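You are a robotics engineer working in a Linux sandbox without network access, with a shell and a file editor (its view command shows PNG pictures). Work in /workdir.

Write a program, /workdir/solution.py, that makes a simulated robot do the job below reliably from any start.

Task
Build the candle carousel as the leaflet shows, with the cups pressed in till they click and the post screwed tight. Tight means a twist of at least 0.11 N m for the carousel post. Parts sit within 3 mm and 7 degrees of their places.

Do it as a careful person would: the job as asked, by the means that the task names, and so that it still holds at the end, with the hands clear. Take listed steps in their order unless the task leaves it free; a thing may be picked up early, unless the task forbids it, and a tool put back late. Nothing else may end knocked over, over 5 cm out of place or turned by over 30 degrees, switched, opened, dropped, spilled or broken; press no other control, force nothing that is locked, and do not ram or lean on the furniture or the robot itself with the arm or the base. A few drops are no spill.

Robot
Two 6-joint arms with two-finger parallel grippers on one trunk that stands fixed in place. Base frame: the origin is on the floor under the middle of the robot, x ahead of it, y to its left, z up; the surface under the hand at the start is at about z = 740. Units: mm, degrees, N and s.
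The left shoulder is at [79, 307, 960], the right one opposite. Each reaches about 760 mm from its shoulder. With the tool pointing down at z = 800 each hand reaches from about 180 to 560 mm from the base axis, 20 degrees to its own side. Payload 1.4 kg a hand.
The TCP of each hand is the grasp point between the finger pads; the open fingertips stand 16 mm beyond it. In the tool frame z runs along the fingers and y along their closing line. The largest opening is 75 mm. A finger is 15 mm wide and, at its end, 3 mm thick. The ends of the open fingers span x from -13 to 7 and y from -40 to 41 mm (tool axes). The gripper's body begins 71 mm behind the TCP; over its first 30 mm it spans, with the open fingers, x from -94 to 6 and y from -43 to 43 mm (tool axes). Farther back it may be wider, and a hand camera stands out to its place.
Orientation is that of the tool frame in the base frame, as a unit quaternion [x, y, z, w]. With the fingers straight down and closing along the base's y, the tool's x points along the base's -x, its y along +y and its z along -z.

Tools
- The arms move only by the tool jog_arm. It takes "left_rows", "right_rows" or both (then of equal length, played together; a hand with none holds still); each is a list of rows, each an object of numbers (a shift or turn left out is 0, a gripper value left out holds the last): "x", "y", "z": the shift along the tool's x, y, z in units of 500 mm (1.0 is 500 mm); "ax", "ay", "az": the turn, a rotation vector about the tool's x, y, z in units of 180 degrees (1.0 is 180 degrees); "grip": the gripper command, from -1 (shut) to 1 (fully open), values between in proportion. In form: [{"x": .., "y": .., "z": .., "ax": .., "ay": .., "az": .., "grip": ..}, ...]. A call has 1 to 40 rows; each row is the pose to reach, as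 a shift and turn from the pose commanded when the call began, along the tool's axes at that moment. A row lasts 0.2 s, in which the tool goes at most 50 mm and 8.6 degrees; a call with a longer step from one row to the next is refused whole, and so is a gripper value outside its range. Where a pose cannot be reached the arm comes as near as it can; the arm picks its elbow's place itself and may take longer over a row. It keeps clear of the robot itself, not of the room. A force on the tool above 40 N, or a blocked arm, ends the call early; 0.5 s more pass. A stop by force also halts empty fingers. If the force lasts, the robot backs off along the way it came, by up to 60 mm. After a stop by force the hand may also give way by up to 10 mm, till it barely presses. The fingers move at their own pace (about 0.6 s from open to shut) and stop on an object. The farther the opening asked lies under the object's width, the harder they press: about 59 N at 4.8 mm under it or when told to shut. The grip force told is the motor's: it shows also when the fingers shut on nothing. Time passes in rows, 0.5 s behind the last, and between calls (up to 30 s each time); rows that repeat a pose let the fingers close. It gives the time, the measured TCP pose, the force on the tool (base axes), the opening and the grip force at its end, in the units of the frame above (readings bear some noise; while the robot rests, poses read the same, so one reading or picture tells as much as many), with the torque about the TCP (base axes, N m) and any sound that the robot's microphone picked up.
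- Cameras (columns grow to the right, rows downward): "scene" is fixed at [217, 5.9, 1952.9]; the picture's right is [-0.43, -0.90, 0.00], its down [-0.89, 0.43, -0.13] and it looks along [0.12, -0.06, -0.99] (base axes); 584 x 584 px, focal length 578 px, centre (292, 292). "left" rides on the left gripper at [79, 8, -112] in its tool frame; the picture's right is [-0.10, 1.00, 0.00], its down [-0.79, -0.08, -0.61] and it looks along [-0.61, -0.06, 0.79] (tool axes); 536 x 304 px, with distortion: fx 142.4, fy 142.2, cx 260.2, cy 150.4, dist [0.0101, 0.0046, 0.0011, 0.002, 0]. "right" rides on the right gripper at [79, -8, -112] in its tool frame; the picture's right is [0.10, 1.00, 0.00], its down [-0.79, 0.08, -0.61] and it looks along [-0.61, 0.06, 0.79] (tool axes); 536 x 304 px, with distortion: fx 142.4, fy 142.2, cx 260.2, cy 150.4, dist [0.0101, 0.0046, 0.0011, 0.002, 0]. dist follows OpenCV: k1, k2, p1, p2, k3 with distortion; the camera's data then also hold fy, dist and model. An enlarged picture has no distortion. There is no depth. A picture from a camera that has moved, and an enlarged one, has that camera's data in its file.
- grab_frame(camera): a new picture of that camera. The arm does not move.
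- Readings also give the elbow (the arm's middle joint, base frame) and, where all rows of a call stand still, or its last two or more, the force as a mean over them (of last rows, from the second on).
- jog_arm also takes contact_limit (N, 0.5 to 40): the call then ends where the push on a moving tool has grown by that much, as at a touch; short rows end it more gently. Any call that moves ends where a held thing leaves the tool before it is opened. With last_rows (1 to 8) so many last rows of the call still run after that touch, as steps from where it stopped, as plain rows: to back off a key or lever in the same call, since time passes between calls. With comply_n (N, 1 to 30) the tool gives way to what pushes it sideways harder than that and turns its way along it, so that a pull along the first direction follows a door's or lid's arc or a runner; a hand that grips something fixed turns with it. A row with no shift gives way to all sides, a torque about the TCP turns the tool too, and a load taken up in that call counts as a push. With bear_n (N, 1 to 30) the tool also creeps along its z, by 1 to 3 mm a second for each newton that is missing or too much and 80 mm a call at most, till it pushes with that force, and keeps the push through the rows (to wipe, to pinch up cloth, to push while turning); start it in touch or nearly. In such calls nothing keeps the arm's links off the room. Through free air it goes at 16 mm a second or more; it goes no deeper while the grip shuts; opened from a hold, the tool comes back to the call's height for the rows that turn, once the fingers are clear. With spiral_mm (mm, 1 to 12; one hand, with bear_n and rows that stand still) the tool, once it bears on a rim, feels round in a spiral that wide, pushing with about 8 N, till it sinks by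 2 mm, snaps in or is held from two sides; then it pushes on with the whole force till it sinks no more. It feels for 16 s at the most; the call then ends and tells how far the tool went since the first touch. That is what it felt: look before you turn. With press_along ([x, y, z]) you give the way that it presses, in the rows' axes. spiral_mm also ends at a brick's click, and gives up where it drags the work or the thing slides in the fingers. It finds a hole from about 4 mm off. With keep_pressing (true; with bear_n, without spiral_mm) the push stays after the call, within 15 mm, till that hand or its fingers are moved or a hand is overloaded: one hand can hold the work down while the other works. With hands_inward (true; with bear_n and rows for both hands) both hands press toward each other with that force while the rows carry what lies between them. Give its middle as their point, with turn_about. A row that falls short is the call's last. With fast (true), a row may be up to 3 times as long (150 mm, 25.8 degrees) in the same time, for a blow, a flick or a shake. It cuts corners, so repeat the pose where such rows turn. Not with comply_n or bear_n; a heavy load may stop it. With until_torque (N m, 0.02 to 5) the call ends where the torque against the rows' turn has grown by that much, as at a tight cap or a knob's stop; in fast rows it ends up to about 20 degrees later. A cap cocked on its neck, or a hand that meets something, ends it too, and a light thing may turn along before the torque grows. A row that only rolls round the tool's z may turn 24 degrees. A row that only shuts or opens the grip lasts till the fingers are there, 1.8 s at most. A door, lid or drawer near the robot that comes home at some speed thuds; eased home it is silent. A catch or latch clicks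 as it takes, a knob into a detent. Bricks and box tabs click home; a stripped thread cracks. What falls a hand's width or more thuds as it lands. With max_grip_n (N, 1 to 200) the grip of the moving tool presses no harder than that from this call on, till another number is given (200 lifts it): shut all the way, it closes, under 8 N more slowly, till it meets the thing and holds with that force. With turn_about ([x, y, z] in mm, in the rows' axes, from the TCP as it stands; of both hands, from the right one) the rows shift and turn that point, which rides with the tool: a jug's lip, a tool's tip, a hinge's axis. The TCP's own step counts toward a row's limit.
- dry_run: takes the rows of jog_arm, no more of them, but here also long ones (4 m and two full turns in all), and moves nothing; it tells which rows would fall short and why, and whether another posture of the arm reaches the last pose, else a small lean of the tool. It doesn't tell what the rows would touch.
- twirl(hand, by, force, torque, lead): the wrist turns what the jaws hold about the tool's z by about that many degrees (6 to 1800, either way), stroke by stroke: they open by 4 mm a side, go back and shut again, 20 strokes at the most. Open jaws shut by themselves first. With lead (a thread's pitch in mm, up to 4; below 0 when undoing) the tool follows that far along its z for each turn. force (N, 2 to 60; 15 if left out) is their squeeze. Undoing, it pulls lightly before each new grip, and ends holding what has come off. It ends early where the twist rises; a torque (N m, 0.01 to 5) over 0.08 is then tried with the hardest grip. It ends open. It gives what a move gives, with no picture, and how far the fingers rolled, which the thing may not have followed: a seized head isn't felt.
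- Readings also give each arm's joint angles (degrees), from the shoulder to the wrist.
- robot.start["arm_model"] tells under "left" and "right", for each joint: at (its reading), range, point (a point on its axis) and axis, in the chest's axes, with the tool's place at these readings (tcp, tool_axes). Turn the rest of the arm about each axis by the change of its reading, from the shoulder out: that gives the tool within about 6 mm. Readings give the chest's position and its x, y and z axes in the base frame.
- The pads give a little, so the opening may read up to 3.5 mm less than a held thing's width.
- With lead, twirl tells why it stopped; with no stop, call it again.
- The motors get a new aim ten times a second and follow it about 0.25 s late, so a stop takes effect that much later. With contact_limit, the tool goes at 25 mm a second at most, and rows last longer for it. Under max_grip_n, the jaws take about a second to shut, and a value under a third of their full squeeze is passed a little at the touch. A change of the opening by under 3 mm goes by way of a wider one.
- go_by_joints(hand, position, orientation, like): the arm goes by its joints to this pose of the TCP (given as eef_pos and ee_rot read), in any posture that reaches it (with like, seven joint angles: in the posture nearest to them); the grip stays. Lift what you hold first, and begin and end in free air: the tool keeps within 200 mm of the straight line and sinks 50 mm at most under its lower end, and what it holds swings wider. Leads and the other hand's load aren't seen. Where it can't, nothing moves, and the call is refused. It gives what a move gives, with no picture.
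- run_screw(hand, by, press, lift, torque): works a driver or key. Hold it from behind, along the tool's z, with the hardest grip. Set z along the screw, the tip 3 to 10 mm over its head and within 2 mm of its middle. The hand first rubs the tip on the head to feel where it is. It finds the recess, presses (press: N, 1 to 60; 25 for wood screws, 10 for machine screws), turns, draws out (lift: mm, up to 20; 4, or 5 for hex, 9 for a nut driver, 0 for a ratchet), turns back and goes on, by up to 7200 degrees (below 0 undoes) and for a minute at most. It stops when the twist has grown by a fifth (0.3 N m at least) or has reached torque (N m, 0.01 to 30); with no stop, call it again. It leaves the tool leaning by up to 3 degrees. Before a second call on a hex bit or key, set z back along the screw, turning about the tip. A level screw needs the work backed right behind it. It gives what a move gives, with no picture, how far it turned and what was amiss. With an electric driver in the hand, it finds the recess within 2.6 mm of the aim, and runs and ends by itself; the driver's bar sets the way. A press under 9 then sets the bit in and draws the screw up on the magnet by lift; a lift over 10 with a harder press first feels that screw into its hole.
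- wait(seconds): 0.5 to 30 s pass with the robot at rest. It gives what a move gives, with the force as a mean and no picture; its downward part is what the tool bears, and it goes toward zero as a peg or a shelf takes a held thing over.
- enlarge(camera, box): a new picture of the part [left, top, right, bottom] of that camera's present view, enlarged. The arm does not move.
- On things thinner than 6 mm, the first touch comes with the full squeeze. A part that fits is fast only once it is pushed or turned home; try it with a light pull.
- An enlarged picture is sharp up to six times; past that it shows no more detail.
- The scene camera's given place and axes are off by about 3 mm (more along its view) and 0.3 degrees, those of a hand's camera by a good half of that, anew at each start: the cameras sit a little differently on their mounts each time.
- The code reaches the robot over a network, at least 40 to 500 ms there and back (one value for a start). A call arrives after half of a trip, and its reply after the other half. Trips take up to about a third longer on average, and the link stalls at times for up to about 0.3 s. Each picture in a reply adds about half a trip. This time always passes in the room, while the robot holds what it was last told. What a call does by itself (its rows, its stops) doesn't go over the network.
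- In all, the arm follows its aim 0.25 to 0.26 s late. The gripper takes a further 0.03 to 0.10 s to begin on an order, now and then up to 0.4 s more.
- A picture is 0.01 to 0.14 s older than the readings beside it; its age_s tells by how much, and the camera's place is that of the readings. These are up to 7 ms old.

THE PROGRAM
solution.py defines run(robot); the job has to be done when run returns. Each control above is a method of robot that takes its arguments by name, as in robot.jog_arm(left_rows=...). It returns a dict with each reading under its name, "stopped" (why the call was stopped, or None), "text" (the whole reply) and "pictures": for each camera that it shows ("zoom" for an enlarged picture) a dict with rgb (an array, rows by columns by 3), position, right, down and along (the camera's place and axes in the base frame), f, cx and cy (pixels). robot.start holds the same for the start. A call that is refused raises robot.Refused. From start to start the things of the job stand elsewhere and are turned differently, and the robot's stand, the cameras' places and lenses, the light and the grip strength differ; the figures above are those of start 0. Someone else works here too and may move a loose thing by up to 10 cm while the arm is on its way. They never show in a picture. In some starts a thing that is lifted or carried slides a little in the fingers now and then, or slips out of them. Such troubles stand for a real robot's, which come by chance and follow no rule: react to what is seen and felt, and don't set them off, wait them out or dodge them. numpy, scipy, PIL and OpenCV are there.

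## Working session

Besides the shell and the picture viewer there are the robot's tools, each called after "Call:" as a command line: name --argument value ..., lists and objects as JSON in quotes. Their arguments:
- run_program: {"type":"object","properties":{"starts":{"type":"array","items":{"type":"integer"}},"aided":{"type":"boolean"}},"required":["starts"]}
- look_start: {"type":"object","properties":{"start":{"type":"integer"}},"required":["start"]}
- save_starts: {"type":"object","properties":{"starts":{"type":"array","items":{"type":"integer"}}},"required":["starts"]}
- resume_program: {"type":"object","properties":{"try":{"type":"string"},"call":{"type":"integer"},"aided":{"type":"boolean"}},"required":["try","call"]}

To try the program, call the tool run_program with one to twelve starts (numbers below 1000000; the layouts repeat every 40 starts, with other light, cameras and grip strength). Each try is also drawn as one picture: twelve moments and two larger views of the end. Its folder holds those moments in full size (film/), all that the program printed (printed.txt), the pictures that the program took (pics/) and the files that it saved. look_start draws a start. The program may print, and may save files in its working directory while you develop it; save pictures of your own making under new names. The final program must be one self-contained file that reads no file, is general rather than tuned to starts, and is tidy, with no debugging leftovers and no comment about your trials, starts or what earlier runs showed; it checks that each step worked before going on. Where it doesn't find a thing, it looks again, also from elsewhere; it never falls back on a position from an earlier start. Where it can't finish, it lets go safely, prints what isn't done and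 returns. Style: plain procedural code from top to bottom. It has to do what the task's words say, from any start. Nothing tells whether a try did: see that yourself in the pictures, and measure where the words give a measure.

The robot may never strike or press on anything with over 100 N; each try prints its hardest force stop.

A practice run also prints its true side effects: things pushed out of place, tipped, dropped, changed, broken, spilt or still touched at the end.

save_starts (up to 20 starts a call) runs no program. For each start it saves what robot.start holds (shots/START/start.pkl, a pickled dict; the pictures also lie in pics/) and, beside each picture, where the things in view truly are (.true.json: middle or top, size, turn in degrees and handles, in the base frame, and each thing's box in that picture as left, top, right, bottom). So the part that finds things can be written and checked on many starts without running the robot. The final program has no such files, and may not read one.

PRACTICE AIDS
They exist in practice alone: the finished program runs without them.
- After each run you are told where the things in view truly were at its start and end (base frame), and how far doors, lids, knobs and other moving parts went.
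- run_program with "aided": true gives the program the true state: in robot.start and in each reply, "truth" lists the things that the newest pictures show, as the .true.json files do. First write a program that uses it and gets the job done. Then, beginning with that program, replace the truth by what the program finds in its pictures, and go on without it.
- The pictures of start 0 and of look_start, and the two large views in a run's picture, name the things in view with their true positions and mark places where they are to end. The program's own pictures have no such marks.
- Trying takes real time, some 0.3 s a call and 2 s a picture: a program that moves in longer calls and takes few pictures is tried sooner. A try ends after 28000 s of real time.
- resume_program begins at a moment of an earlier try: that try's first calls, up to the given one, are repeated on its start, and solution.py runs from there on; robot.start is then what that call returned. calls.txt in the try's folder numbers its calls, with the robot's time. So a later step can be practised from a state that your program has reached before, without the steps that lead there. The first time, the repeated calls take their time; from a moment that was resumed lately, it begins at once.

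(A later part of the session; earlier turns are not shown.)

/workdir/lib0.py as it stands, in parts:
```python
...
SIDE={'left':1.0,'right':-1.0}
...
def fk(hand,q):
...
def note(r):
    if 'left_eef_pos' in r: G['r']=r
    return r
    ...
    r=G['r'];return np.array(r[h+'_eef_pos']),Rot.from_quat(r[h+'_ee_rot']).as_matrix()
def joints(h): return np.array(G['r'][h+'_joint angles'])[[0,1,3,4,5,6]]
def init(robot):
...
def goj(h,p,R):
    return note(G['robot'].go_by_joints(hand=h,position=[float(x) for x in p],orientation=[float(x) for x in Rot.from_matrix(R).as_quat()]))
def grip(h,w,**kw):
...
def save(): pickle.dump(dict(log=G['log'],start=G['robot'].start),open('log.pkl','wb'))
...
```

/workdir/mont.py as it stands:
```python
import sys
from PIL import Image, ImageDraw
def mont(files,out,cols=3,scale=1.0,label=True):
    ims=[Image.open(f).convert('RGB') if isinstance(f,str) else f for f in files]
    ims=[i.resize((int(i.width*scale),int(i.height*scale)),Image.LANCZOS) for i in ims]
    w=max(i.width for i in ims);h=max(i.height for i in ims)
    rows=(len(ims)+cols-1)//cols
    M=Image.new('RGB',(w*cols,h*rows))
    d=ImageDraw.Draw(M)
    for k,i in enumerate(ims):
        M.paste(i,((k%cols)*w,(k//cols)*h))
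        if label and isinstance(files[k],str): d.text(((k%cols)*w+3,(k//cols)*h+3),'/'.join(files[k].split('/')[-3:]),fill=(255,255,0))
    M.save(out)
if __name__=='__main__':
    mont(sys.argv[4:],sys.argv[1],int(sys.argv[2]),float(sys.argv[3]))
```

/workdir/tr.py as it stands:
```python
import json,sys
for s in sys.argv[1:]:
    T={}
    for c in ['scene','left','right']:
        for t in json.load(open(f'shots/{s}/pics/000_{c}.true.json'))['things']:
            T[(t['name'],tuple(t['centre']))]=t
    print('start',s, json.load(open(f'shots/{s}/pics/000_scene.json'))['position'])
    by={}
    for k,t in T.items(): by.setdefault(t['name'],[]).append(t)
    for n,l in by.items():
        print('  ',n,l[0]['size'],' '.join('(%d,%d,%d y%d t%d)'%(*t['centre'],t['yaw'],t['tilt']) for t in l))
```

View /workdir/v/a.png

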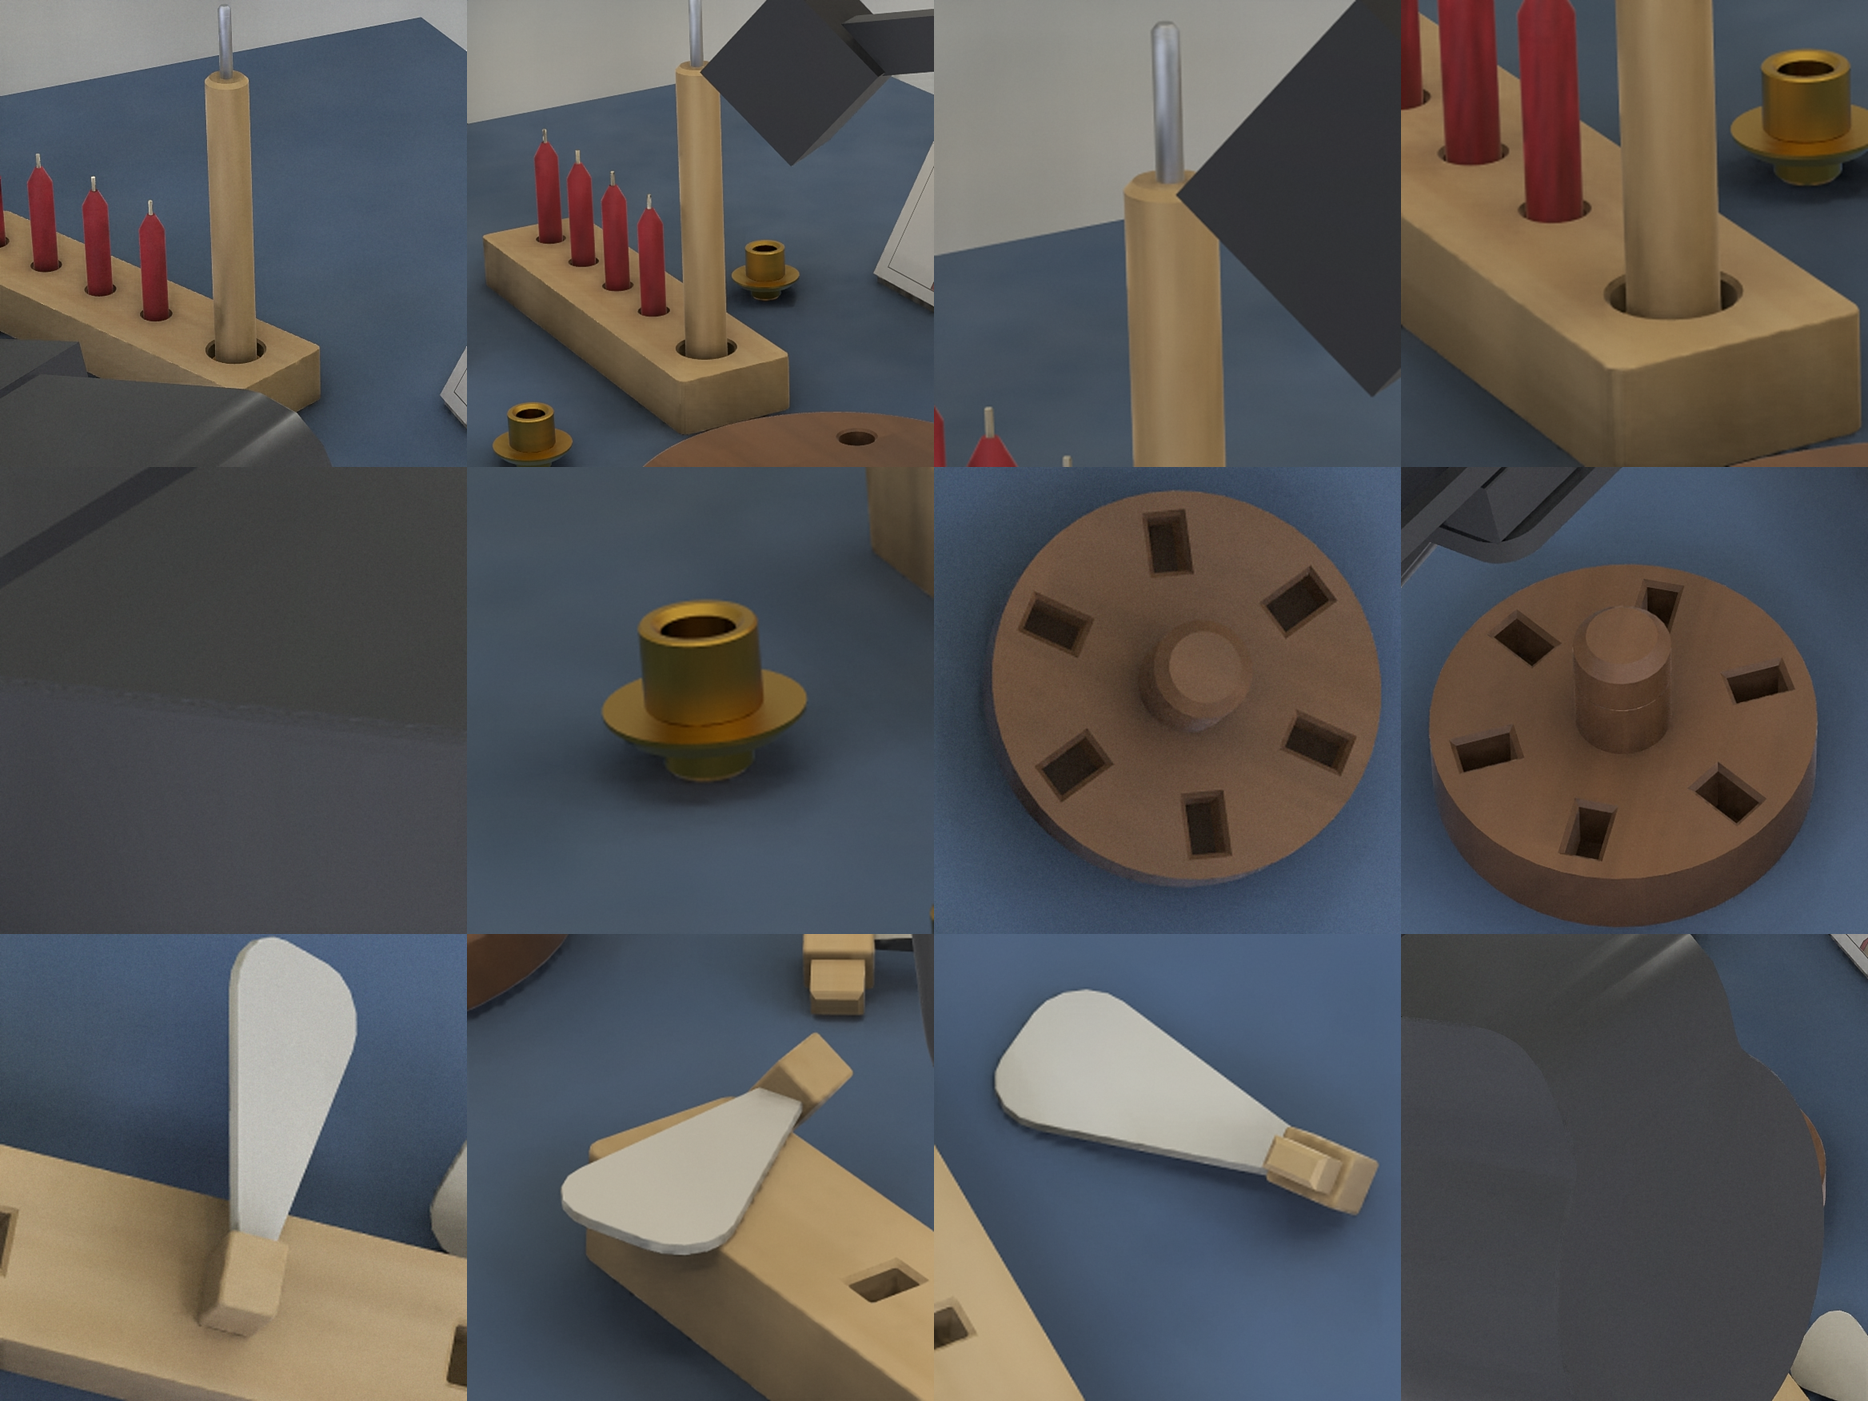

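```bash
cd /workdir
cat > vis0.py <<'EOF'
import numpy as np, cv2
from scipy.spatial import ConvexHull
from scipy.spatial.transform import Rotation as Rot
from PIL import Image
np.set_printoptions(precision=2,suppress=True,linewidth=170)
def frame(R=None,p=None):
    T=np.eye(4)
    if R is not None: T[:3,:3]=R
    if p is not None: T[:3,3]=p
    return T
def rx(a): return Rot.from_euler('x',a,degrees=True).as_matrix()
def ry(a): return Rot.from_euler('y',a,degrees=True).as_matrix()
def rz(a): return Rot.from_euler('z',a,degrees=True).as_matrix()
inv=np.linalg.inv
def put(T,P): return np.asarray(P)@T[:3,:3].T+T[:3,3]
def ring(r,z,n=32,c=(0,0)):
    a=np.arange(n)*2*np.pi/n
    return np.c_[c[0]+r*np.cos(a),c[1]+r*np.sin(a),np.full(n,z)]
def lathe(prof,n=32): return np.vstack([ring(r,z,n) for r,z in prof])
def rect(a,b,z): return np.array([[a,b,z],[-a,b,z],[-a,-b,z],[a,-b,z]],float)
def shape(solids,marks=(),step=1.2):
    E=[];planes=[]
    def add(a,b,n1,n2,k,sharp):
        L=np.linalg.norm(b-a);n=max(1,int(round(L/step)))
        for t in (np.arange(n)+.5)/n: E.append(np.r_[a+t*(b-a),(b-a)/L,n1,n2,k,sharp,L/n])
    for k,(pts,col) in enumerate(solids):
        h=ConvexHull(pts);planes.append(np.unique(np.round(h.equations,5),axis=0))
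        for i,(s,nb) in enumerate(zip(h.simplices,h.neighbors)):
            for m,j in enumerate(nb):
                c=h.equations[i,:3]@h.equations[j,:3]
                if j>i and c<0.99999:
                    a,b=pts[np.delete(s,m)]
                    add(a,b,h.equations[i,:3],h.equations[j,:3],k,c<0.8)
    for loop in marks:
        for a,b in zip(loop,np.roll(loop,-1,0)): add(a,b,[0,0,1],[0,0,1],-1,1)
    return dict(E=np.array(E),planes=planes)
def blocked(planes,o,P):
    d=o-P;L=np.linalg.norm(d,axis=1,keepdims=True);d=d/L
    a=P@planes[:,:3].T+planes[:,3]+0.05;b=d@planes[:,:3].T
    t=-a/np.where(abs(b)<1e-9,1e-9,b)
    t0=np.max(np.where(b<0,t,0),1);t1=np.min(np.where(b>=0,t,L),1)
    return t1>np.maximum(t0,0)+0.01
def cam(pic): return frame(np.c_[pic['right'],pic['down'],pic['along']],pic['position'])
def proj(pic,X): return X[...,:2]/X[...,2:]*pic['f']+[pic['cx'],pic['cy']]
def visible(sh,T):
    E=sh['E'];o=inv(T)[:3,3];v=o-E[:,:3]
    f1=np.sum(v*E[:,6:9],1)>0;f2=np.sum(v*E[:,9:12],1)>0
    E=E[(f1^f2)|(f1&f2&(E[:,13]>0))];sil=(f1^f2)[(f1^f2)|(f1&f2&(sh['E'][:,13]>0))]
    ok=np.ones(len(E),bool)
    for k,pl in enumerate(sh['planes']): ok&=~(blocked(pl,o,E[:,:3])&(E[:,12]!=k))
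    return E[ok],sil[ok]
def search(pic,uv,n,reach):
    if 'lab' not in pic: pic['lab']=cv2.GaussianBlur(cv2.cvtColor(pic['rgb'].astype(np.float32)/255,cv2.COLOR_RGB2Lab),(0,0),0.8)
    s=np.arange(-reach-1,reach+1.01,0.5)
    xy=(uv[:,None]+n[:,None]*s[None,:,None]-0.5).astype(np.float32)
    v=cv2.remap(pic['lab'],xy[...,0],xy[...,1],cv2.INTER_LINEAR,borderMode=cv2.BORDER_REPLICATE)
    g=np.linalg.norm(v[:,2:]-v[:,:-2],axis=2);s=s[1:-1]
    peak=(g[:,1:-1]>=g[:,2:])&(g[:,1:-1]>=g[:,:-2])
    sc=np.minimum(g[:,1:-1],8)*peak*np.exp(-0.5*(s[1:-1]/(0.7*reach))**2)
    i=np.argmax(sc,1)+1;r=np.arange(len(i))
    a,b,c=g[r,i-1],g[r,i],g[r,i+1]
    return s[i]+0.25*(a-c)/np.minimum(a-2*b+c,-1e-6),b*(sc.max(1)>0)
def measure(sh,T,pic,reach):
    E,sil=visible(sh,T)
    X=put(T,E[:,:3]);uv=proj(pic,X);t=proj(pic,X+E[:,3:6]@T[:3,:3].T*0.01)-uv
    n=np.c_[t[:,1],-t[:,0]];n/=np.linalg.norm(n,axis=1,keepdims=True)+1e-12
    H,W=pic['rgb'].shape[:2]
    ok=(uv[:,0]>3)&(uv[:,1]>3)&(uv[:,0]<W-3)&(uv[:,1]<H-3)
    if 'mask' in pic: ok[ok]=pic['mask'][uv[ok,1].astype(int),uv[ok,0].astype(int)]==0
    E,sil,X,uv,n=E[ok],sil[ok],X[ok],uv[ok],n[ok]
    d,g=search(pic,uv,n,reach)
    return E,sil,X,uv,n,d,g
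def fit(sh,T,pic,reaches=(12,12,8,8,5,5,3,3,2,2),prior=(30,0.2)):
    for reach in reaches:
        E,sil,X,uv,n,d,g=measure(sh,T,pic,reach)
        gX=np.c_[n,-np.sum(n*X[:,:2],1)/X[:,2]]*pic['f']/X[:,2:]
        J=np.c_[gX,np.cross(X-T[:3,3],gX)]
        w0=np.clip(g/5,0,1)*E[:,14];x=np.zeros(6)
        for it in range(5):
            w=w0/(1+((d-J@x)/(reach/4))**2)**(1 if it<2 else 2)
            x=np.linalg.solve(J.T@(J*w[:,None])+np.diag([prior[0]**-2.]*3+[prior[1]**-2.]*3)*reach**2,J.T@(w*d))
        T=frame(Rot.from_rotvec(x[3:]).as_matrix()@T[:3,:3],T[:3,3]+x[:3])
    return T,np.mean((abs(d)<1)&(g>1.5))
def draw(pic,items,k=2,box=None):
    im=cv2.resize(pic['rgb'],None,fx=k,fy=k,interpolation=cv2.INTER_CUBIC)
    for sh,T in items:
        E,sil=visible(sh,T)
        for (u,v),s in zip(proj(pic,put(T,E[:,:3]))*k,sil):
            if 0<=u<im.shape[1] and 0<=v<im.shape[0]: im[int(v),int(u)]=(0,255,0) if s else (255,0,255)
    return Image.fromarray(im)
EOF
cat > a1.py <<'EOF'
from vis0 import *
import pickle
from mont import mont
from scipy import ndimage as ni
BASE=shape([(lathe([(90,-20),(90,-0.7),(89.3,0)],96),0),(lathe([(4,0),(4,12),(3,13)],16),1)],[ring(9.2,0,24,(62*np.cos(a),62*np.sin(a))) for a in np.arange(4)*np.pi/2])
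def holes(pic):
    im=cv2.GaussianBlur(pic['rgb'].astype(np.float32),(0,0),1.2)+4
    br=np.log(im[...,0]/im[...,2])>0.15
    l,n=ni.label(br);k=np.argmax(np.bincount(l.ravel())[1:])+1
    m=ni.binary_fill_holes(l==k);med=np.median(im[...,0][m])
    pic['mask']=cv2.dilate(((abs(np.log(im[...,0]/im[...,2])+0.05)<0.2)&(im.max(2)<130)&~m).astype(np.uint8),np.ones((1,1)))
    pic['mask']=cv2.dilate(cv2.morphologyEx(pic['mask'],cv2.MORPH_OPEN,np.ones((7,7))),np.ones((7,7)))
    d=ni.binary_opening(m&(im[...,0]<0.55*med),iterations=2)
    l,n=ni.label(d);out=[]
    for i in range(1,n+1):
        yx=np.argwhere(l==i);ev=np.linalg.eigvalsh(np.cov(yx.T))
        if len(yx)>80 and ev[1]<5*ev[0]: out.append(yx.mean(0)[::-1]+.5)
    return np.array(out)
if __name__=='__main__':
  res=[];ims=[]
  for s in [0,4,9]:
    D=pickle.load(open(f'runs/004_start{s}/log.pkl','rb'))
    t=[t for t in D['start']['truth'] if 'base' in t['name']][0]
    TB=frame(rz(t['yaw']),[*t['centre'][:2],760])
    for i,pic in enumerate(D['log']):
        T=inv(cam(pic))@TB;h=holes(pic)
        if len(h)<3: continue
        P=ring(62,0,4);uv=proj(pic,put(T,P));sh=np.zeros(2)
        c=[hh-u for hh in h for u in uv]
        sh=min(c,key=lambda c:np.sort(np.linalg.norm(h[:,None]-uv-c,axis=2).min(1))[:3].sum()+.1*np.linalg.norm(c))
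        j=np.linalg.norm(h[:,None]-uv-sh,axis=2).argmin(1)
        from scipy.optimize import least_squares
        f=lambda x:frame(Rot.from_rotvec(x[3:]).as_matrix()@T[:3,:3],T[:3,3]+x[:3])
        x=least_squares(lambda x:np.r_[(proj(pic,put(f(x),P[j]))-h).ravel(),x[3:]*10],np.zeros(6),loss='soft_l1').x
        T2,q=fit(BASE,f(x),pic,(6,6,4,4,3,3,2,2,2,2))
        Ctrue=TB@inv(T2)
        if pic['cam']=='scene': print(s,'scene',put(cam(pic),T2[:3,3])-TB[:3,3],Rot.from_matrix((cam(pic)@T2)[:3,:3]@TB[:3,:3].T).as_rotvec(degrees=True),q);continue
        h=pic['cam'];r=pic['reading'];H=frame(Rot.from_quat(r[h+'_ee_rot']).as_matrix(),r[h+'_eef_pos'])
        Ht=Ctrue@inv(cam(pic))@H
        res.append(dict(s=s,h=h,H=H,Ht=Ht,q=np.array(r[h+'_joint angles'])[[0,1,3,4,5,6]],quality=q,T=T2))
        if s==0 or i%3==0: print(s,h,res[-1]['q'].round(),Ht[:3,3]-H[:3,3],Rot.from_matrix(Ht[:3,:3]@H[:3,:3].T).as_rotvec(degrees=True),round(q,2))
        if len(ims)<2: ims.append(draw(pic,[(BASE,T2)],3).crop((350,0,1250,918)))
  pickle.dump(res,open('a1.pkl','wb'));mont(ims,'v/a.png',2)
EOF
python3 a1.py
```

```text
0 scene [ -12.89  -62.48 -317.98] [17.78 -9.49 -2.62] 0.054187192118226604
0 right [ 10.  16. 108.  67.  73.  23.] [-64.27  22.63 -71.86] [  0.78 -29.14   7.45] 0.09
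0 right [ -1. -15. 149.  34.  57.  39.] [-32.49  10.7  -46.17] [  9.75 -14.13   5.46] 0.09
0 right [ 43.  14. 123.  46. 121. -24.] [-50.28  48.02 -53.41] [-13.73 -28.79   7.75] 0.12
0 right [ 10.  20. 104.  66.  84. -37.] [-67.39   3.9   26.89] [  5.18 -11.41  -3.41] 0.09
0 right [ 26.   8. 120.  50. 101. -34.] [-70.62  48.62  -6.7 ] [ -7.78 -20.     1.1 ] 0.09
0 right [ 18.  14. 106.  62.  97. -58.] [-15.66 -59.12 -71.39] [24.39 -3.09 11.3 ] 0.04
0 right [ -5.  10. 126.  51.  61.  -7.] [-15.31  83.25   0.01] [-25.81  -5.38  -1.1 ] 0.07
0 right [ 30. -18. 145.  39. 103. -13.] [-14.45  35.87   4.24] [-2.17 -3.25  3.  ] 0.09
0 right [  4.  24. 109.  60.  63.  31.] [-70.66  36.37  47.59] [-1.21 -9.57  4.65] 0.09
0 right [  5. -26. 158.  19.  85. -73.] [-11.07  91.64 -70.71] [  5.43 -18.44 -12.73] 0.12
0 right [ 25. -28. 154.  22. 106. -83.] [-77.83  51.68 -23.78] [ -4.63 -21.67  -4.42] 0.1
0 right [ 40.  30.  96.  72. 104.  53.] [ 88.86  65.3  -23.35] [-25.42  22.73  -7.61] 0.15
0 right [ 30.  32.  90.  73. 108. -54.] [-30.9 -69.6 -71.1] [35.84 -4.1  -0.05] 0.06
0 right [  6.   5. 123.  50.  61.  72.] [ 38.61 109.87 -61.1 ] [-41.23  -2.97  -9.63] 0.07
0 right [ 20.  28.  93.  66.  99. -83.] [-51.37 -56.82 -51.1 ] [26.36 -3.38 -9.12] 0.07
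0 right [ 34.  36.  88.  74. 112. -45.] [ -8.79 -62.55 -94.54] [43.76  3.18 15.82] 0.07
0 right [ 46. -22. 153.  28. 127. -56.] [-59.58  56.88 -46.57] [ -3.47 -21.5   -8.55] 0.07
0 right [16. 25. 91. 79. 74. 50.] [ 13.14  19.69 126.39] [ 0.9  -2.31  5.93] 0.1
0 right [ 2. 25. 97. 79. 68.  7.] [-88.43  65.04 -77.08] [-16.82 -34.19   6.93] 0.09
0 right [ 20.   8. 123.  48.  87.   9.] [-25.84  42.36 -53.57] [ -1.1  -22.46  -8.33] 0.06
0 right [ 27.   6. 127.  37.  86.  98.] [ -2.77 -66.05 -15.81] [ 17.65 -12.3   -1.38] 0.12
0 right [ 35.  29.  95.  72. 112. -32.] [-93.26  43.15 -49.42] [ -4.48 -36.55   6.15] 0.09
0 scene [ -10.99  -65.81 -340.24] [15.81 -8.91 -2.47] 0.0558848433530906
0 left [55. 42. 76. 45. 78. 63.] [-17.33 -77.58 -36.05] [ 21.92 -12.67  11.37] 0.1
0 left [61. 49. 54. 73. 92. 32.] [-52.67 -35.95  58.59] [ 7.47 -2.11  2.04] 0.1
0 left [45. 53. 54. 69. 60. 54.] [ -47.54 -105.98  -47.99] [ 28.43 -24.3   12.8 ] 0.09
0 left [46. 52. 62. 58. 60. 68.] [ -27.44 -102.63  -25.92] [ 31.13 -14.01  16.65] 0.11
0 left [58. 39. 83. 38. 83. 78.] [ -2.5  -77.41 -40.89] [25.7  -6.96 11.94] 0.09
0 left [ 66.  38.  94.  19. 118. -87.] [  -5.81 -157.48  -26.35] [ 81.95   7.94 -13.11] 0.04
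0 left [ 58.  53.  55.  59. 102. -72.] [ 62.31 -28.18 -42.66] [-10.07  24.85 -10.68] 0.08
0 left [46. 61. 46. 68. 61. 51.] [-34.79 -89.29 -28.98] [ 29.12 -22.19  13.02] 0.1
0 left [ 69.  38.  80.  52. 104.  44.] [-63.85 -32.84  33.73] [ 6.1  -1.85  3.  ] 0.15
0 left [ 57.  24. 115.   5.  79.  92.] [ 32.68 -63.95 -87.68] [ 11.95 -20.95   9.33] 0.08
0 left [ 67.  37.  98.  16. 122. -82.] [-64.56  10.29 -47.64] [ -8.15 -17.87  12.08] 0.06
0 left [  51.   42.   67.   49.   93. -103.] [ -66.47 -200.95  -28.58] [ 69.91 -10.36 -15.73] 0.14
0 left [53. 62. 36. 76. 73. 73.] [-20.77 -84.4  -39.67] [ 23.22 -14.81  15.68] 0.11
0 left [ 69.  46.  74.  49. 121. -28.] [-33.24   5.66  58.92] [ 3.04 -2.19  3.44] 0.08
0 left [  55.   43.   74.   41.   97. -101.] [ -52.96 -165.77  -15.85] [ 68.12  -8.57 -12.99] 0.1
0 left [ 68.  52.  61.  59. 120. -38.] [ 5.52 34.12 64.27] [-6.07  3.23 -1.91] 0.16
0 left [50. 39. 81. 46. 69. 45.] [-40.06 -57.81 -30.63] [  3.06 -17.66  11.89] 0.1
0 left [51. 62. 38. 78. 76. 27.] [-25.34   6.9   72.2 ] [-1.48  0.26  0.15] 0.09
0 left [ 67.  37. 101.   9. 119. -89.] [  36.24 -142.73  -33.05] [ 75.92  34.16 -30.81] 0.06
0 left [53. 54. 46. 69. 70. 88.] [-35.91 -90.42 -59.26] [ 26.13 -16.5    3.08] 0.09
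0 left [ 52.  30. 103.  16.  70.  93.] [ -1.04 -66.17 -74.91] [ 15.02 -22.62   6.71] 0.1
0 left [52. 65. 31. 81. 73. 56.] [-33.72 -73.2  -37.62] [ 17.25 -21.23  10.94] 0.08
4 scene [-25.55 -19.47  -3.11] [25.   17.13 11.44] 0.04308797127468582
4 right [ 47.  25. 106.  49. 121. -28.] [-28.48 -31.36 -37.1 ] [  2.15 -26.95  -5.16] 0.09
4 right [ 26.  28.  86.  68.  97. -58.] [ 56.46 -36.67 -27.79] [21.93  2.59  1.97] 0.07
4 right [15. 37. 89. 66. 63. 34.] [-21.88 -86.26   3.81] [15.25 -9.84 -6.16] 0.08
4 right [ 45.  44.  73.  81. 105.  50.] [-19.74 -68.27 -30.88] [  8.56 -20.81   8.99] 0.08
4 right [ 47.  -6. 143.  18. 124. -65.] [-11.91 -37.15 -51.7 ] [  8.79 -21.1    7.32] 0.05
4 right [ 41.  44.  70.  81. 112. -34.] [ 54.79 -79.49  -5.63] [34.96  2.76  4.1 ] 0.07
4 right [36. 27. 98. 59. 99. 15.] [ 16.64 -67.52 -44.96] [ 20.6  -10.55  10.44] 0.07
4 scene [-27.88 -18.32   5.09] [25.8  17.55 11.56] 0.037340619307832425
4 left [53. 38. 72. 65. 93. 32.] [  29.94 -146.38  -48.09] [59.75  1.41  6.87] 0.1
4 left [50. 31. 95. 33. 82. 78.] [ 10.82 -60.75 -10.29] [25.4   6.13 -1.63] 0.15
4 left [ 62.  30.  93.  47. 104.  46.] [  20.12 -115.34   40.45] [43.61 14.77  4.  ] 0.16
4 left [44. 44. 66. 61. 70. 88.] [ -8.15 -87.43 -52.33] [30.16 -9.24  9.93] 0.07
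4 left [36. 57. 52. 71. 60. 43.] [-23.15  18.   -78.87] [-27.98  -7.84  -5.43] 0.07
4 left [47. 59. 42. 79. 78. 63.] [-17.33 -59.87 -38.4 ] [ 18.68 -21.     8.93] 0.06
4 left [50. 35. 88. 40. 82. 90.] [ 18.75 -75.38 -24.57] [24.36  1.27 15.67] 0.09
4 left [38. 59. 45. 79. 63. 40.] [  73.13  -38.17 -115.16] [-44.93  46.64 -32.13] 0.09
9 scene [17.35 30.14 -4.77] [  4.24  18.78 -11.01] 0.05429864253393665
9 right [ 48.  27. 104.  49. 121. -29.] [ 55.2  -46.31 -69.35] [33.23  1.25 -0.24] 0.08
9 right [ 28.  31.  82.  70.  97. -58.] [ 11.15 -59.41 -75.68] [ 24.55   0.45 -14.15] 0.05
9 right [17. 39. 85. 67. 63. 35.] [ 53.54 -71.01 -35.2 ] [26.39  6.67 11.62] 0.1
9 right [ 19.  20. 105.  51.  61.  76.] [-77.77  19.58 -28.66] [-22.16 -20.13  -4.78] 0.06
9 right [ 30.  22. 104.  52.  87.   9.] [-92.25 -36.59  57.52] [ 5.55 -0.77  2.64] 0.07
9 right [ 34.  15. 118.  32. 102. -63.] [ 24.5  -60.71 -18.45] [15.19 -2.21 -6.86] 0.06
9 right [ 18.  19. 102.  60.  63.  46.] [165.57 130.71 -41.56] [-51.04  41.65  -8.24] 0.07
9 scene [13.65 32.56  1.56] [  4.77  19.24 -11.09] 0.053227633069082674
9 left [35. 40. 76. 60. 61. 53.] [-84.03 -24.74  -6.31] [  0.15 -16.13  -1.17] 0.09
9 left [48. 42. 64. 70. 81. 63.] [  34.85 -102.89   31.65] [23.88  3.65  6.4 ] 0.1
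9 left [ 48.  16. 127.   1.  79.  93.] [ 31.76 -84.13  69.98] [20.94 12.75  7.93] 0.08
9 left [43. 41. 70. 59. 70. 87.] [ 12.67 -89.72 -43.98] [ 30.33 -14.05   7.06] 0.08
9 left [34. 55. 58. 69. 60. 43.] [  64.08  -49.64 -107.99] [-53.67  -3.32 -28.04] 0.1
9 left [45. 55. 49. 76. 78. 63.] [  89.22   23.43 -109.19] [-65.78   7.55 -31.63] 0.07
9 left [49. 33. 90. 39. 82. 90.] [ -6.82 -31.2   -8.46] [-7.19 -3.64  1.8 ] 0.08
9 left [36. 66. 39. 78. 61. 65.] [ 48.92 -27.4  -99.06] [-71.03  -6.43 -24.96] 0.07
```

View /workdir/v/a.png

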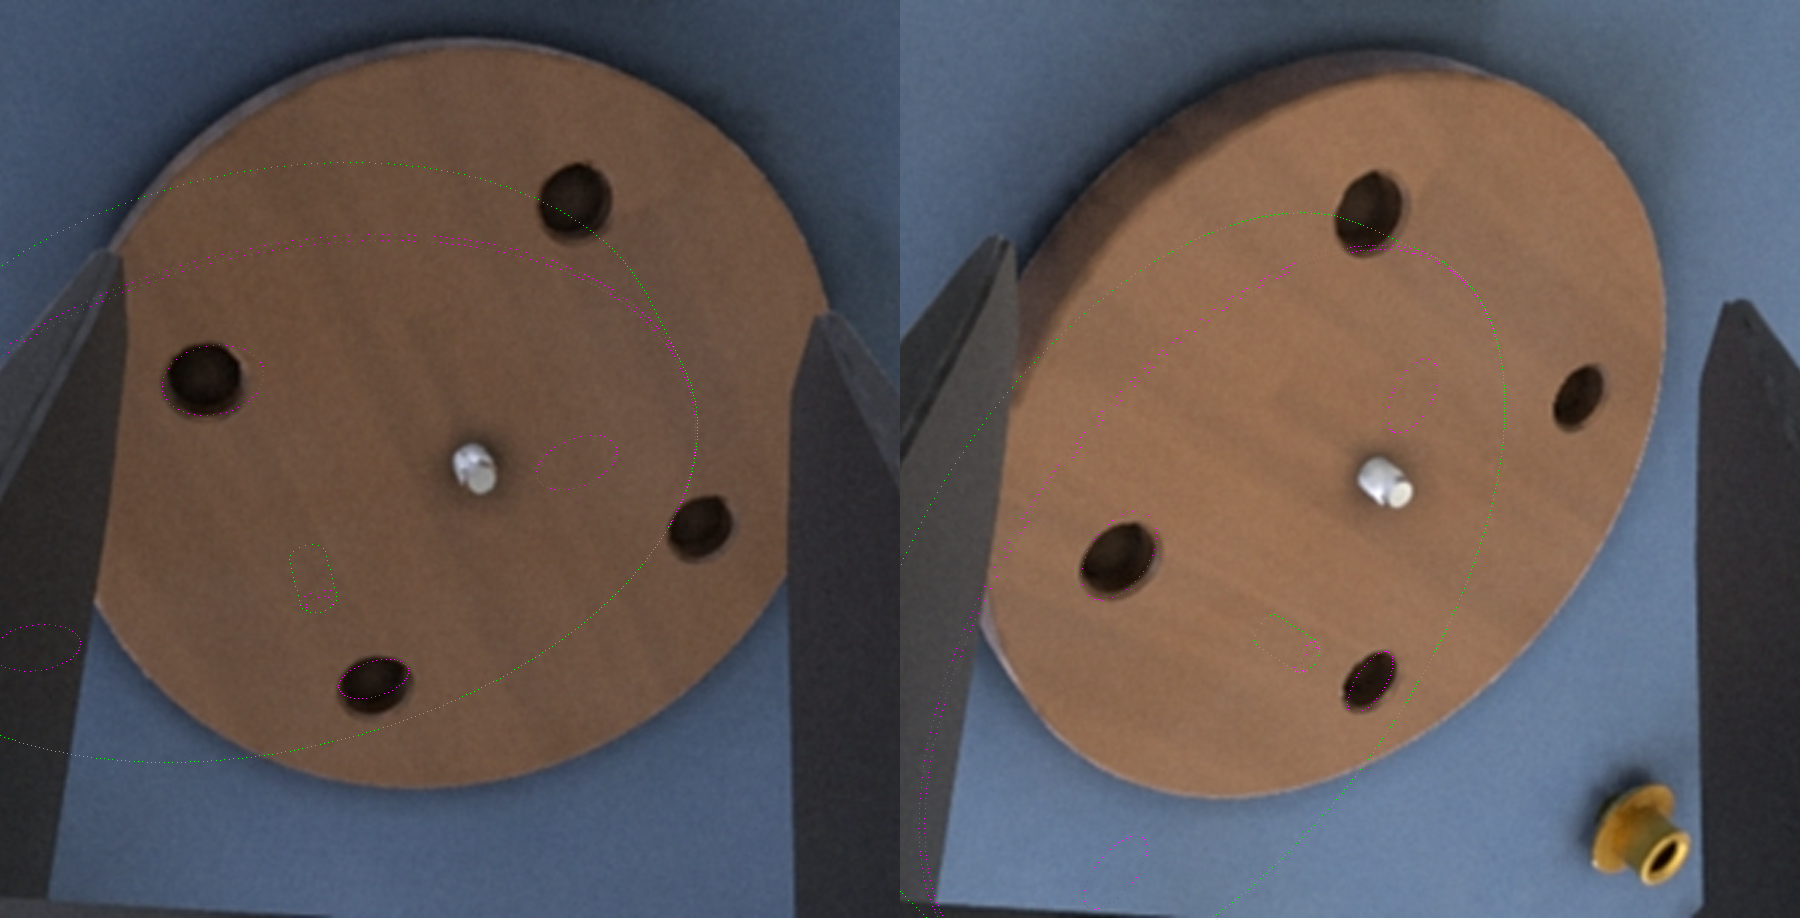

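```bash
cd /workdir; sed -i "s/rz(t\['yaw'\])/rz(t['yaw']+45)/; s/if s==0 or i%3==0: print/if i%5==0: print/" a1.py; python3 a1.py; python3 -c "
from PIL import Image
Image.open('/workdir/v/a.png').crop((0,0,900,850)).save('/workdir/v/a.png')"
```

```text
0 scene [-0.27  0.47  9.76] [-0.34 -0.69 -0.87] 0.6324110671936759
0 right [ 26.   8. 120.  50. 101. -34.] [ 2.69 -0.67 -0.28] [-1.23 -0.04  2.25] 0.74
0 right [  5. -26. 158.  19.  85. -73.] [ 1.64 -0.02 -1.66] [-1.49 -0.04  1.47] 0.63
0 right [ 20.  28.  93.  66.  99. -83.] [ 5.58  1.86 -1.13] [-0.5   0.41  2.45] 0.74
0 right [ 20.   8. 123.  48.  87.   9.] [ 0.57 -3.53 -3.07] [-1.35 -0.72  2.71] 0.71
0 scene [-0.39  0.56 10.55] [-0.37 -0.47 -0.82] 0.645083932853717
0 left [61. 49. 54. 73. 92. 32.] [ 0.29  7.88 -8.  ] [ 1.2   1.64 -0.07] 0.79
0 left [ 58.  53.  55.  59. 102. -72.] [  2.24   6.59 -11.27] [ 1.2   1.89 -0.52] 0.81
0 left [  51.   42.   67.   49.   93. -103.] [  1.23   5.46 -11.89] [ 1.09  1.69 -0.52] 0.81
0 left [50. 39. 81. 46. 69. 45.] [-0.61  7.41 -7.9 ] [ 0.73  1.14 -0.31] 0.8
0 left [52. 65. 31. 81. 73. 56.] [ 1.32  7.45 -7.65] [0.55 1.32 0.03] 0.82
4 scene [ 8.41 -0.25 -4.57] [ 0.39 -0.34  0.88] 0.6857670979667283
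4 right [ 33.  22. 102.  54. 101. -35.] [-1.15 -1.44 -2.25] [ 1.46 -0.57 -2.1 ] 0.75
4 right [ 18.  -8. 146.  12.  87. -69.] [-2.13 -0.48  0.66] [ 1.62 -0.25 -2.03] 0.64
4 right [ 47.  -6. 143.  18. 124. -65.] [-2.55 -0.49 -1.23] [ 1.82 -0.48 -1.29] 0.76
4 right [ 32.  12. 121.  31. 102. -63.] [-1.2  -1.61 -1.15] [ 1.82 -0.42 -1.81] 0.7
4 scene [ 6.91  0.56 -1.73] [ 0.3  -0.74  1.53] 0.6726078799249531
4 left [37. 42. 72. 62. 60. 53.] [ 6.37 10.58 -2.49] [2.83 3.79 0.27] 0.74
4 left [ 62.  30.  93.  47. 104.  46.] [ 3.67 17.09 -9.55] [2.86 1.83 1.22] 0.6
4 left [44. 50. 59. 68. 73. 55.] [ 3.09 12.18 -4.8 ] [2.59 2.66 1.29] 0.7
4 left [46. 43. 61. 73. 76. 50.] [183.04 -77.31 -35.96] [35.79 63.43  8.14] 0.06
4 left [38. 59. 45. 79. 63. 40.] [105.38 -74.46 -60.47] [49.24 53.46  7.31] 0.05
9 scene [1.9  0.06 3.03] [0.27 0.03 0.14] 0.7134646962233169
9 right [ 34.  25.  99.  55. 101. -35.] [-0.57  2.52 -2.84] [-0.15 -1.79 -2.3 ] 0.73
9 right [ 20.  -5. 144.  11.  87. -68.] [-3.3   0.44 -0.25] [ 0.24 -0.53 -2.96] 0.64
9 right [ 30.  22. 104.  52.  87.   9.] [ 1.85  1.98 -3.24] [-0.94 -1.51 -2.37] 0.74
9 right [16. 37. 79. 79. 65. 21.] [ 5.9  0.3 -5.4] [-2.59 -0.27 -0.86] 0.71
9 scene [1.59 0.35 3.49] [0.24 0.04 0.12] 0.7542087542087542
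9 left [36. 38. 80. 50. 60. 67.] [ 3.45  2.8  -8.23] [ 1.95  0.09 -0.58] 0.78
9 left [ 48.  16. 127.   1.  79.  93.] [ 0.19  3.57 -9.88] [ 1.25 -0.53  0.38] 0.65
9 left [42. 48. 64. 66. 73. 55.] [ 2.2   4.37 -8.29] [ 1.89 -0.23 -0.73] 0.63
9 left [45. 41. 65. 72. 76. 50.] [ -1.94   2.   -11.65] [ 1.86 -1.33  0.09] 0.64
9 left [36. 66. 39. 78. 61. 65.] [  0.83   1.43 -10.27] [ 1.56 -0.21  0.95] 0.73
```

View /workdir/v/a.png

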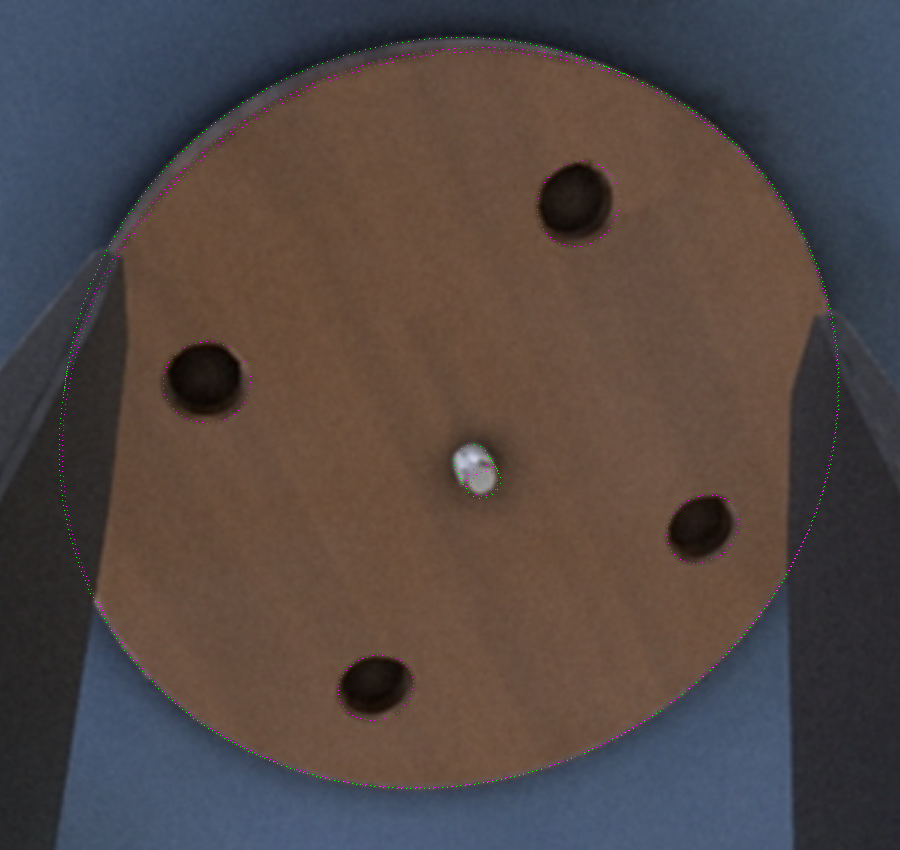

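```bash
cd /workdir; cat > a2.py <<'EOF'
from vis0 import *
from lib0 import fk,SIDE
import pickle
from scipy.optimize import least_squares
res=[r for r in pickle.load(open('a1.pkl','rb')) if r['quality']>0.55]
def FK(h,q): p,R=fk(h,q);return frame(R,p)
def jac(h,q):
    T=FK(h,q);J=[]
    for j in range(6):
        d=np.zeros(6);d[j]=.01;T2=FK(h,q+d)
        J.append(np.r_[T2[:3,3]-T[:3,3],Rot.from_matrix(T2[:3,:3]@T[:3,:3].T).as_rotvec(degrees=True)]/.01)
    return np.array(J).T
for s in [0,4,9]:
  for h in SIDE:
    rr=[r for r in res if r['s']==s and r['h']==h]
    A=[];b=[]
    for r in rr:
        J=jac(h,r['q']);R=r['H'][:3,:3];Z=np.zeros((3,3))
        e=np.r_[r['Ht'][:3,3]-r['H'][:3,3],Rot.from_matrix(r['Ht'][:3,:3]@R.T).as_rotvec(degrees=True)]
        # express at base centre, where the measurement is exact
        c=(r['H']@frame(None,[0,0,0]))[:3,3]
        Jg=jac(h,r['q']);com=Jg[:3]+np.cross(Jg[3:].T*np.pi/180,R@[-44,0,-110]).T
        flex=J*(-com[2]/8)
        A.append(np.c_[J,np.block([[R,Z],[Z,R]]),flex[:,1:5],np.eye(6)[:,[0,1,5]]]);b.append(e)
    A=np.array(A);b=np.array(b);W=np.array([1,1,1,4,4,4.])
    for name,sig in [('off',[3]*6+[1e-3]*6+[1e-3]*4+[.3]*3),('off+mount',[3]*6+[1.5]*3+[.3]*3+[1e-3]*4+[.3]*3),('all',[3]*6+[1.5]*3+[.3]*3+[2]*4+[.3]*3)]:
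        M=(A*W[None,:,None]).reshape(-1,A.shape[2]);y=(b*W).ravel()
        x=np.linalg.solve(M.T@M+np.diag(np.array(sig)**-2.),M.T@y)
        print(s,h,len(rr),name,'rms',np.sqrt(np.mean((b-A@x)**2,0)),x[:16] if name=='all' else x[:6])
EOF
python3 a2.py
```

```text
0 left 22 off rms [1.26 0.77 1.03 0.22 0.23 0.27] [-0.9   0.78  0.7   0.33 -1.12 -1.41]
0 left 22 off+mount rms [0.97 0.5  0.94 0.15 0.15 0.25] [-0.98  0.76  0.67  0.4  -1.35 -1.69]
0 left 22 all rms [0.93 0.51 0.67 0.14 0.16 0.25] [-0.97  2.   -0.07  0.45 -1.31 -1.63  0.55  0.51  0.35 -0.23 -0.2  -0.   -1.18  1.17 -1.28  1.48]
0 right 22 off rms [1.38 1.39 1.23 0.39 0.32 0.66] [ 0.76  0.42  0.01 -0.22  1.3  -1.89]
0 right 22 off+mount rms [1.12 1.25 1.22 0.26 0.25 0.67] [ 0.71  0.49  0.   -0.05  1.16 -1.94]
0 right 22 all rms [0.82 1.14 0.71 0.26 0.25 0.67] [ 0.74  1.08 -1.62 -0.04  1.13 -1.95 -0.43 -1.45 -0.25  0.28 -0.35  0.02 -0.63  2.86 -1.53 -1.89]
4 left 15 off rms [1.7  2.12 1.77 0.23 0.38 0.75] [-1.5   1.21 -0.63  3.04 -0.13  1.36]
4 left 15 off+mount rms [1.61 1.79 1.44 0.26 0.41 0.72] [-1.69  0.51  0.78  1.87 -0.44  0.92]
4 left 15 all rms [1.49 1.76 1.02 0.29 0.42 0.72] [-1.65  2.21 -0.74  1.95 -0.29  1.03  0.43 -1.77 -0.68 -0.66  0.08  0.04 -1.57  2.23 -0.49 -1.7 ]
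4 right 22 off rms [1.81 1.69 0.97 0.35 0.28 0.63] [-0.21 -0.71  1.23 -1.48 -0.43  1.27]
4 right 22 off+mount rms [0.75 1.15 0.57 0.23 0.23 0.64] [-0.11 -0.06  1.23 -1.87 -0.6   1.25]
4 right 22 all rms [0.74 1.17 0.57 0.23 0.22 0.64] [-0.11 -0.29  1.15 -1.79 -0.61  1.26  1.97 -1.79 -3.37  0.27 -0.26  0.06  0.25  0.07  1.    0.17]
9 left 21 off rms [1.81 1.36 1.62 0.26 0.59 0.57] [ 0.11  0.24  1.23 -0.96  1.59  0.44]
9 left 21 off+mount rms [1.83 1.26 1.49 0.25 0.54 0.57] [-0.07 -0.27  1.81 -1.3   1.13  0.16]
9 left 21 all rms [1.79 1.28 1.45 0.25 0.53 0.57] [-0.05  0.73  2.24 -1.38  1.02  0.19 -0.94 -0.56  1.52 -0.63 -0.36  0.02 -1.03 -0.55 -2.19 -0.41]
9 right 22 off rms [1.9  1.13 0.74 0.35 0.29 0.55] [ 0.61 -0.01  0.71 -1.54  1.55  2.81]
9 right 22 off+mount rms [1.06 0.83 0.6  0.21 0.24 0.56] [ 0.5   0.09  0.9  -1.56  1.5   2.44]
9 right 22 all rms [0.99 0.81 0.64 0.21 0.22 0.56] [ 0.5  -0.23  0.25 -1.45  1.46  2.47 -1.61  0.67 -0.97  0.23 -0.25  0.    0.34  1.06  1.2   1.64]
```

```bash
cd /workdir; cat > a3.py <<'EOF'
from vis0 import *
import pickle
from mont import mont
def vane(p):
    a,b,h,bev,pa,pb,pd,ch,cz,pitch,zc,w0,w1,L,r,t=p
    block=np.vstack([rect(a-bev,b-bev,0),rect(a,b-bev,bev),rect(a-bev,b,bev),rect(a,b-bev,h-bev),rect(a-bev,b,h-bev),rect(a-bev,b-bev,h)])
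    peg=np.vstack([rect(pa,pb,0),rect(pa,pb,-pd+cz),rect(pa-ch,pb-ch,-pd)])
    an=np.radians([0,22,44,66,88,105]);o=np.vstack([[a,w0],np.c_[L-r+r*np.cos(an),w1-r+r*np.sin(an)]])
    o=np.vstack([o,o*[1,-1]])
    blade=np.vstack([np.c_[o,np.full(len(o),s*t/2)] for s in(1,-1)])@rx(pitch).T+[0,0,zc]
    return [(block,0),(peg,0),(blade,1)]
P0=np.array([8,6.5,17,.6,6,4,12,1.5,2,42,9,6.5,21,72,12,3.])
if __name__=='__main__':
    pics=[l for s in [15,3,8,2,14] for l in pickle.load(open(f'runs/005_start{s}/log.pkl','rb'))['log'] if 'vane' in l['tag'] and l['truth']['tilt']==76]
    out=[];Ts=[]
    for pic in pics:
        t=pic['truth'];best=[]
        for pitch in (42,-42):
            p=P0.copy();p[9]=pitch;sh=shape(vane(p))
            for roll in (76,-76):
                R=rz(t['yaw'])@rx(roll);T=inv(cam(pic))@frame(R,np.array(t['centre'])-R@[32,0,5.5])
                T,q=fit(sh,T,pic,(50,40,30,20,15,10,8,6,4,3),prior=(3,.03))
                best.append((q,pitch,roll,T))
        q,pitch,roll,T=max(best,key=lambda b:b[0]);print(round(q,2),pitch,roll,end=' | ')
        Ts.append((q,pitch,roll,T))
    pickle.dump((pics,Ts),open('a3.pkl','wb'))
    for i in np.argsort([-t[0] for t in Ts])[:6]:
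        p=P0.copy();p[9]=Ts[i][1];out.append(draw(pics[i],[(shape(vane(p),step=.3),Ts[i][3])],1))
    mont(out,'v/a.png',3)
EOF
python3 a3.py
```

```text
0.41 42 -76 | 0.46 42 -76 | 0.32 42 -76 | 0.17 42 -76 | 0.32 42 -76 | 0.46 42 -76 | 0.31 42 -76 | 0.01 42 76 | 0.28 42 -76 | 0.03 42 76 | 0.01 42 -76 | 0.3 42 -76 | 0.3 42 -76 | 0.31 42 -76 | 0.14 42 -76 | 0.31 42 -76 | 0.24 42 -76 | 0.32 42 76 | 0.25 42 -76 | 0.26 42 -76 | 0.29 -42 -76 | 0.3 42 -76 | 0.17 42 76 | 0.1 -42 -76 | 0.16 -42 -76 | 0.18 42 76 | 0.13 -42 -76 | 
```

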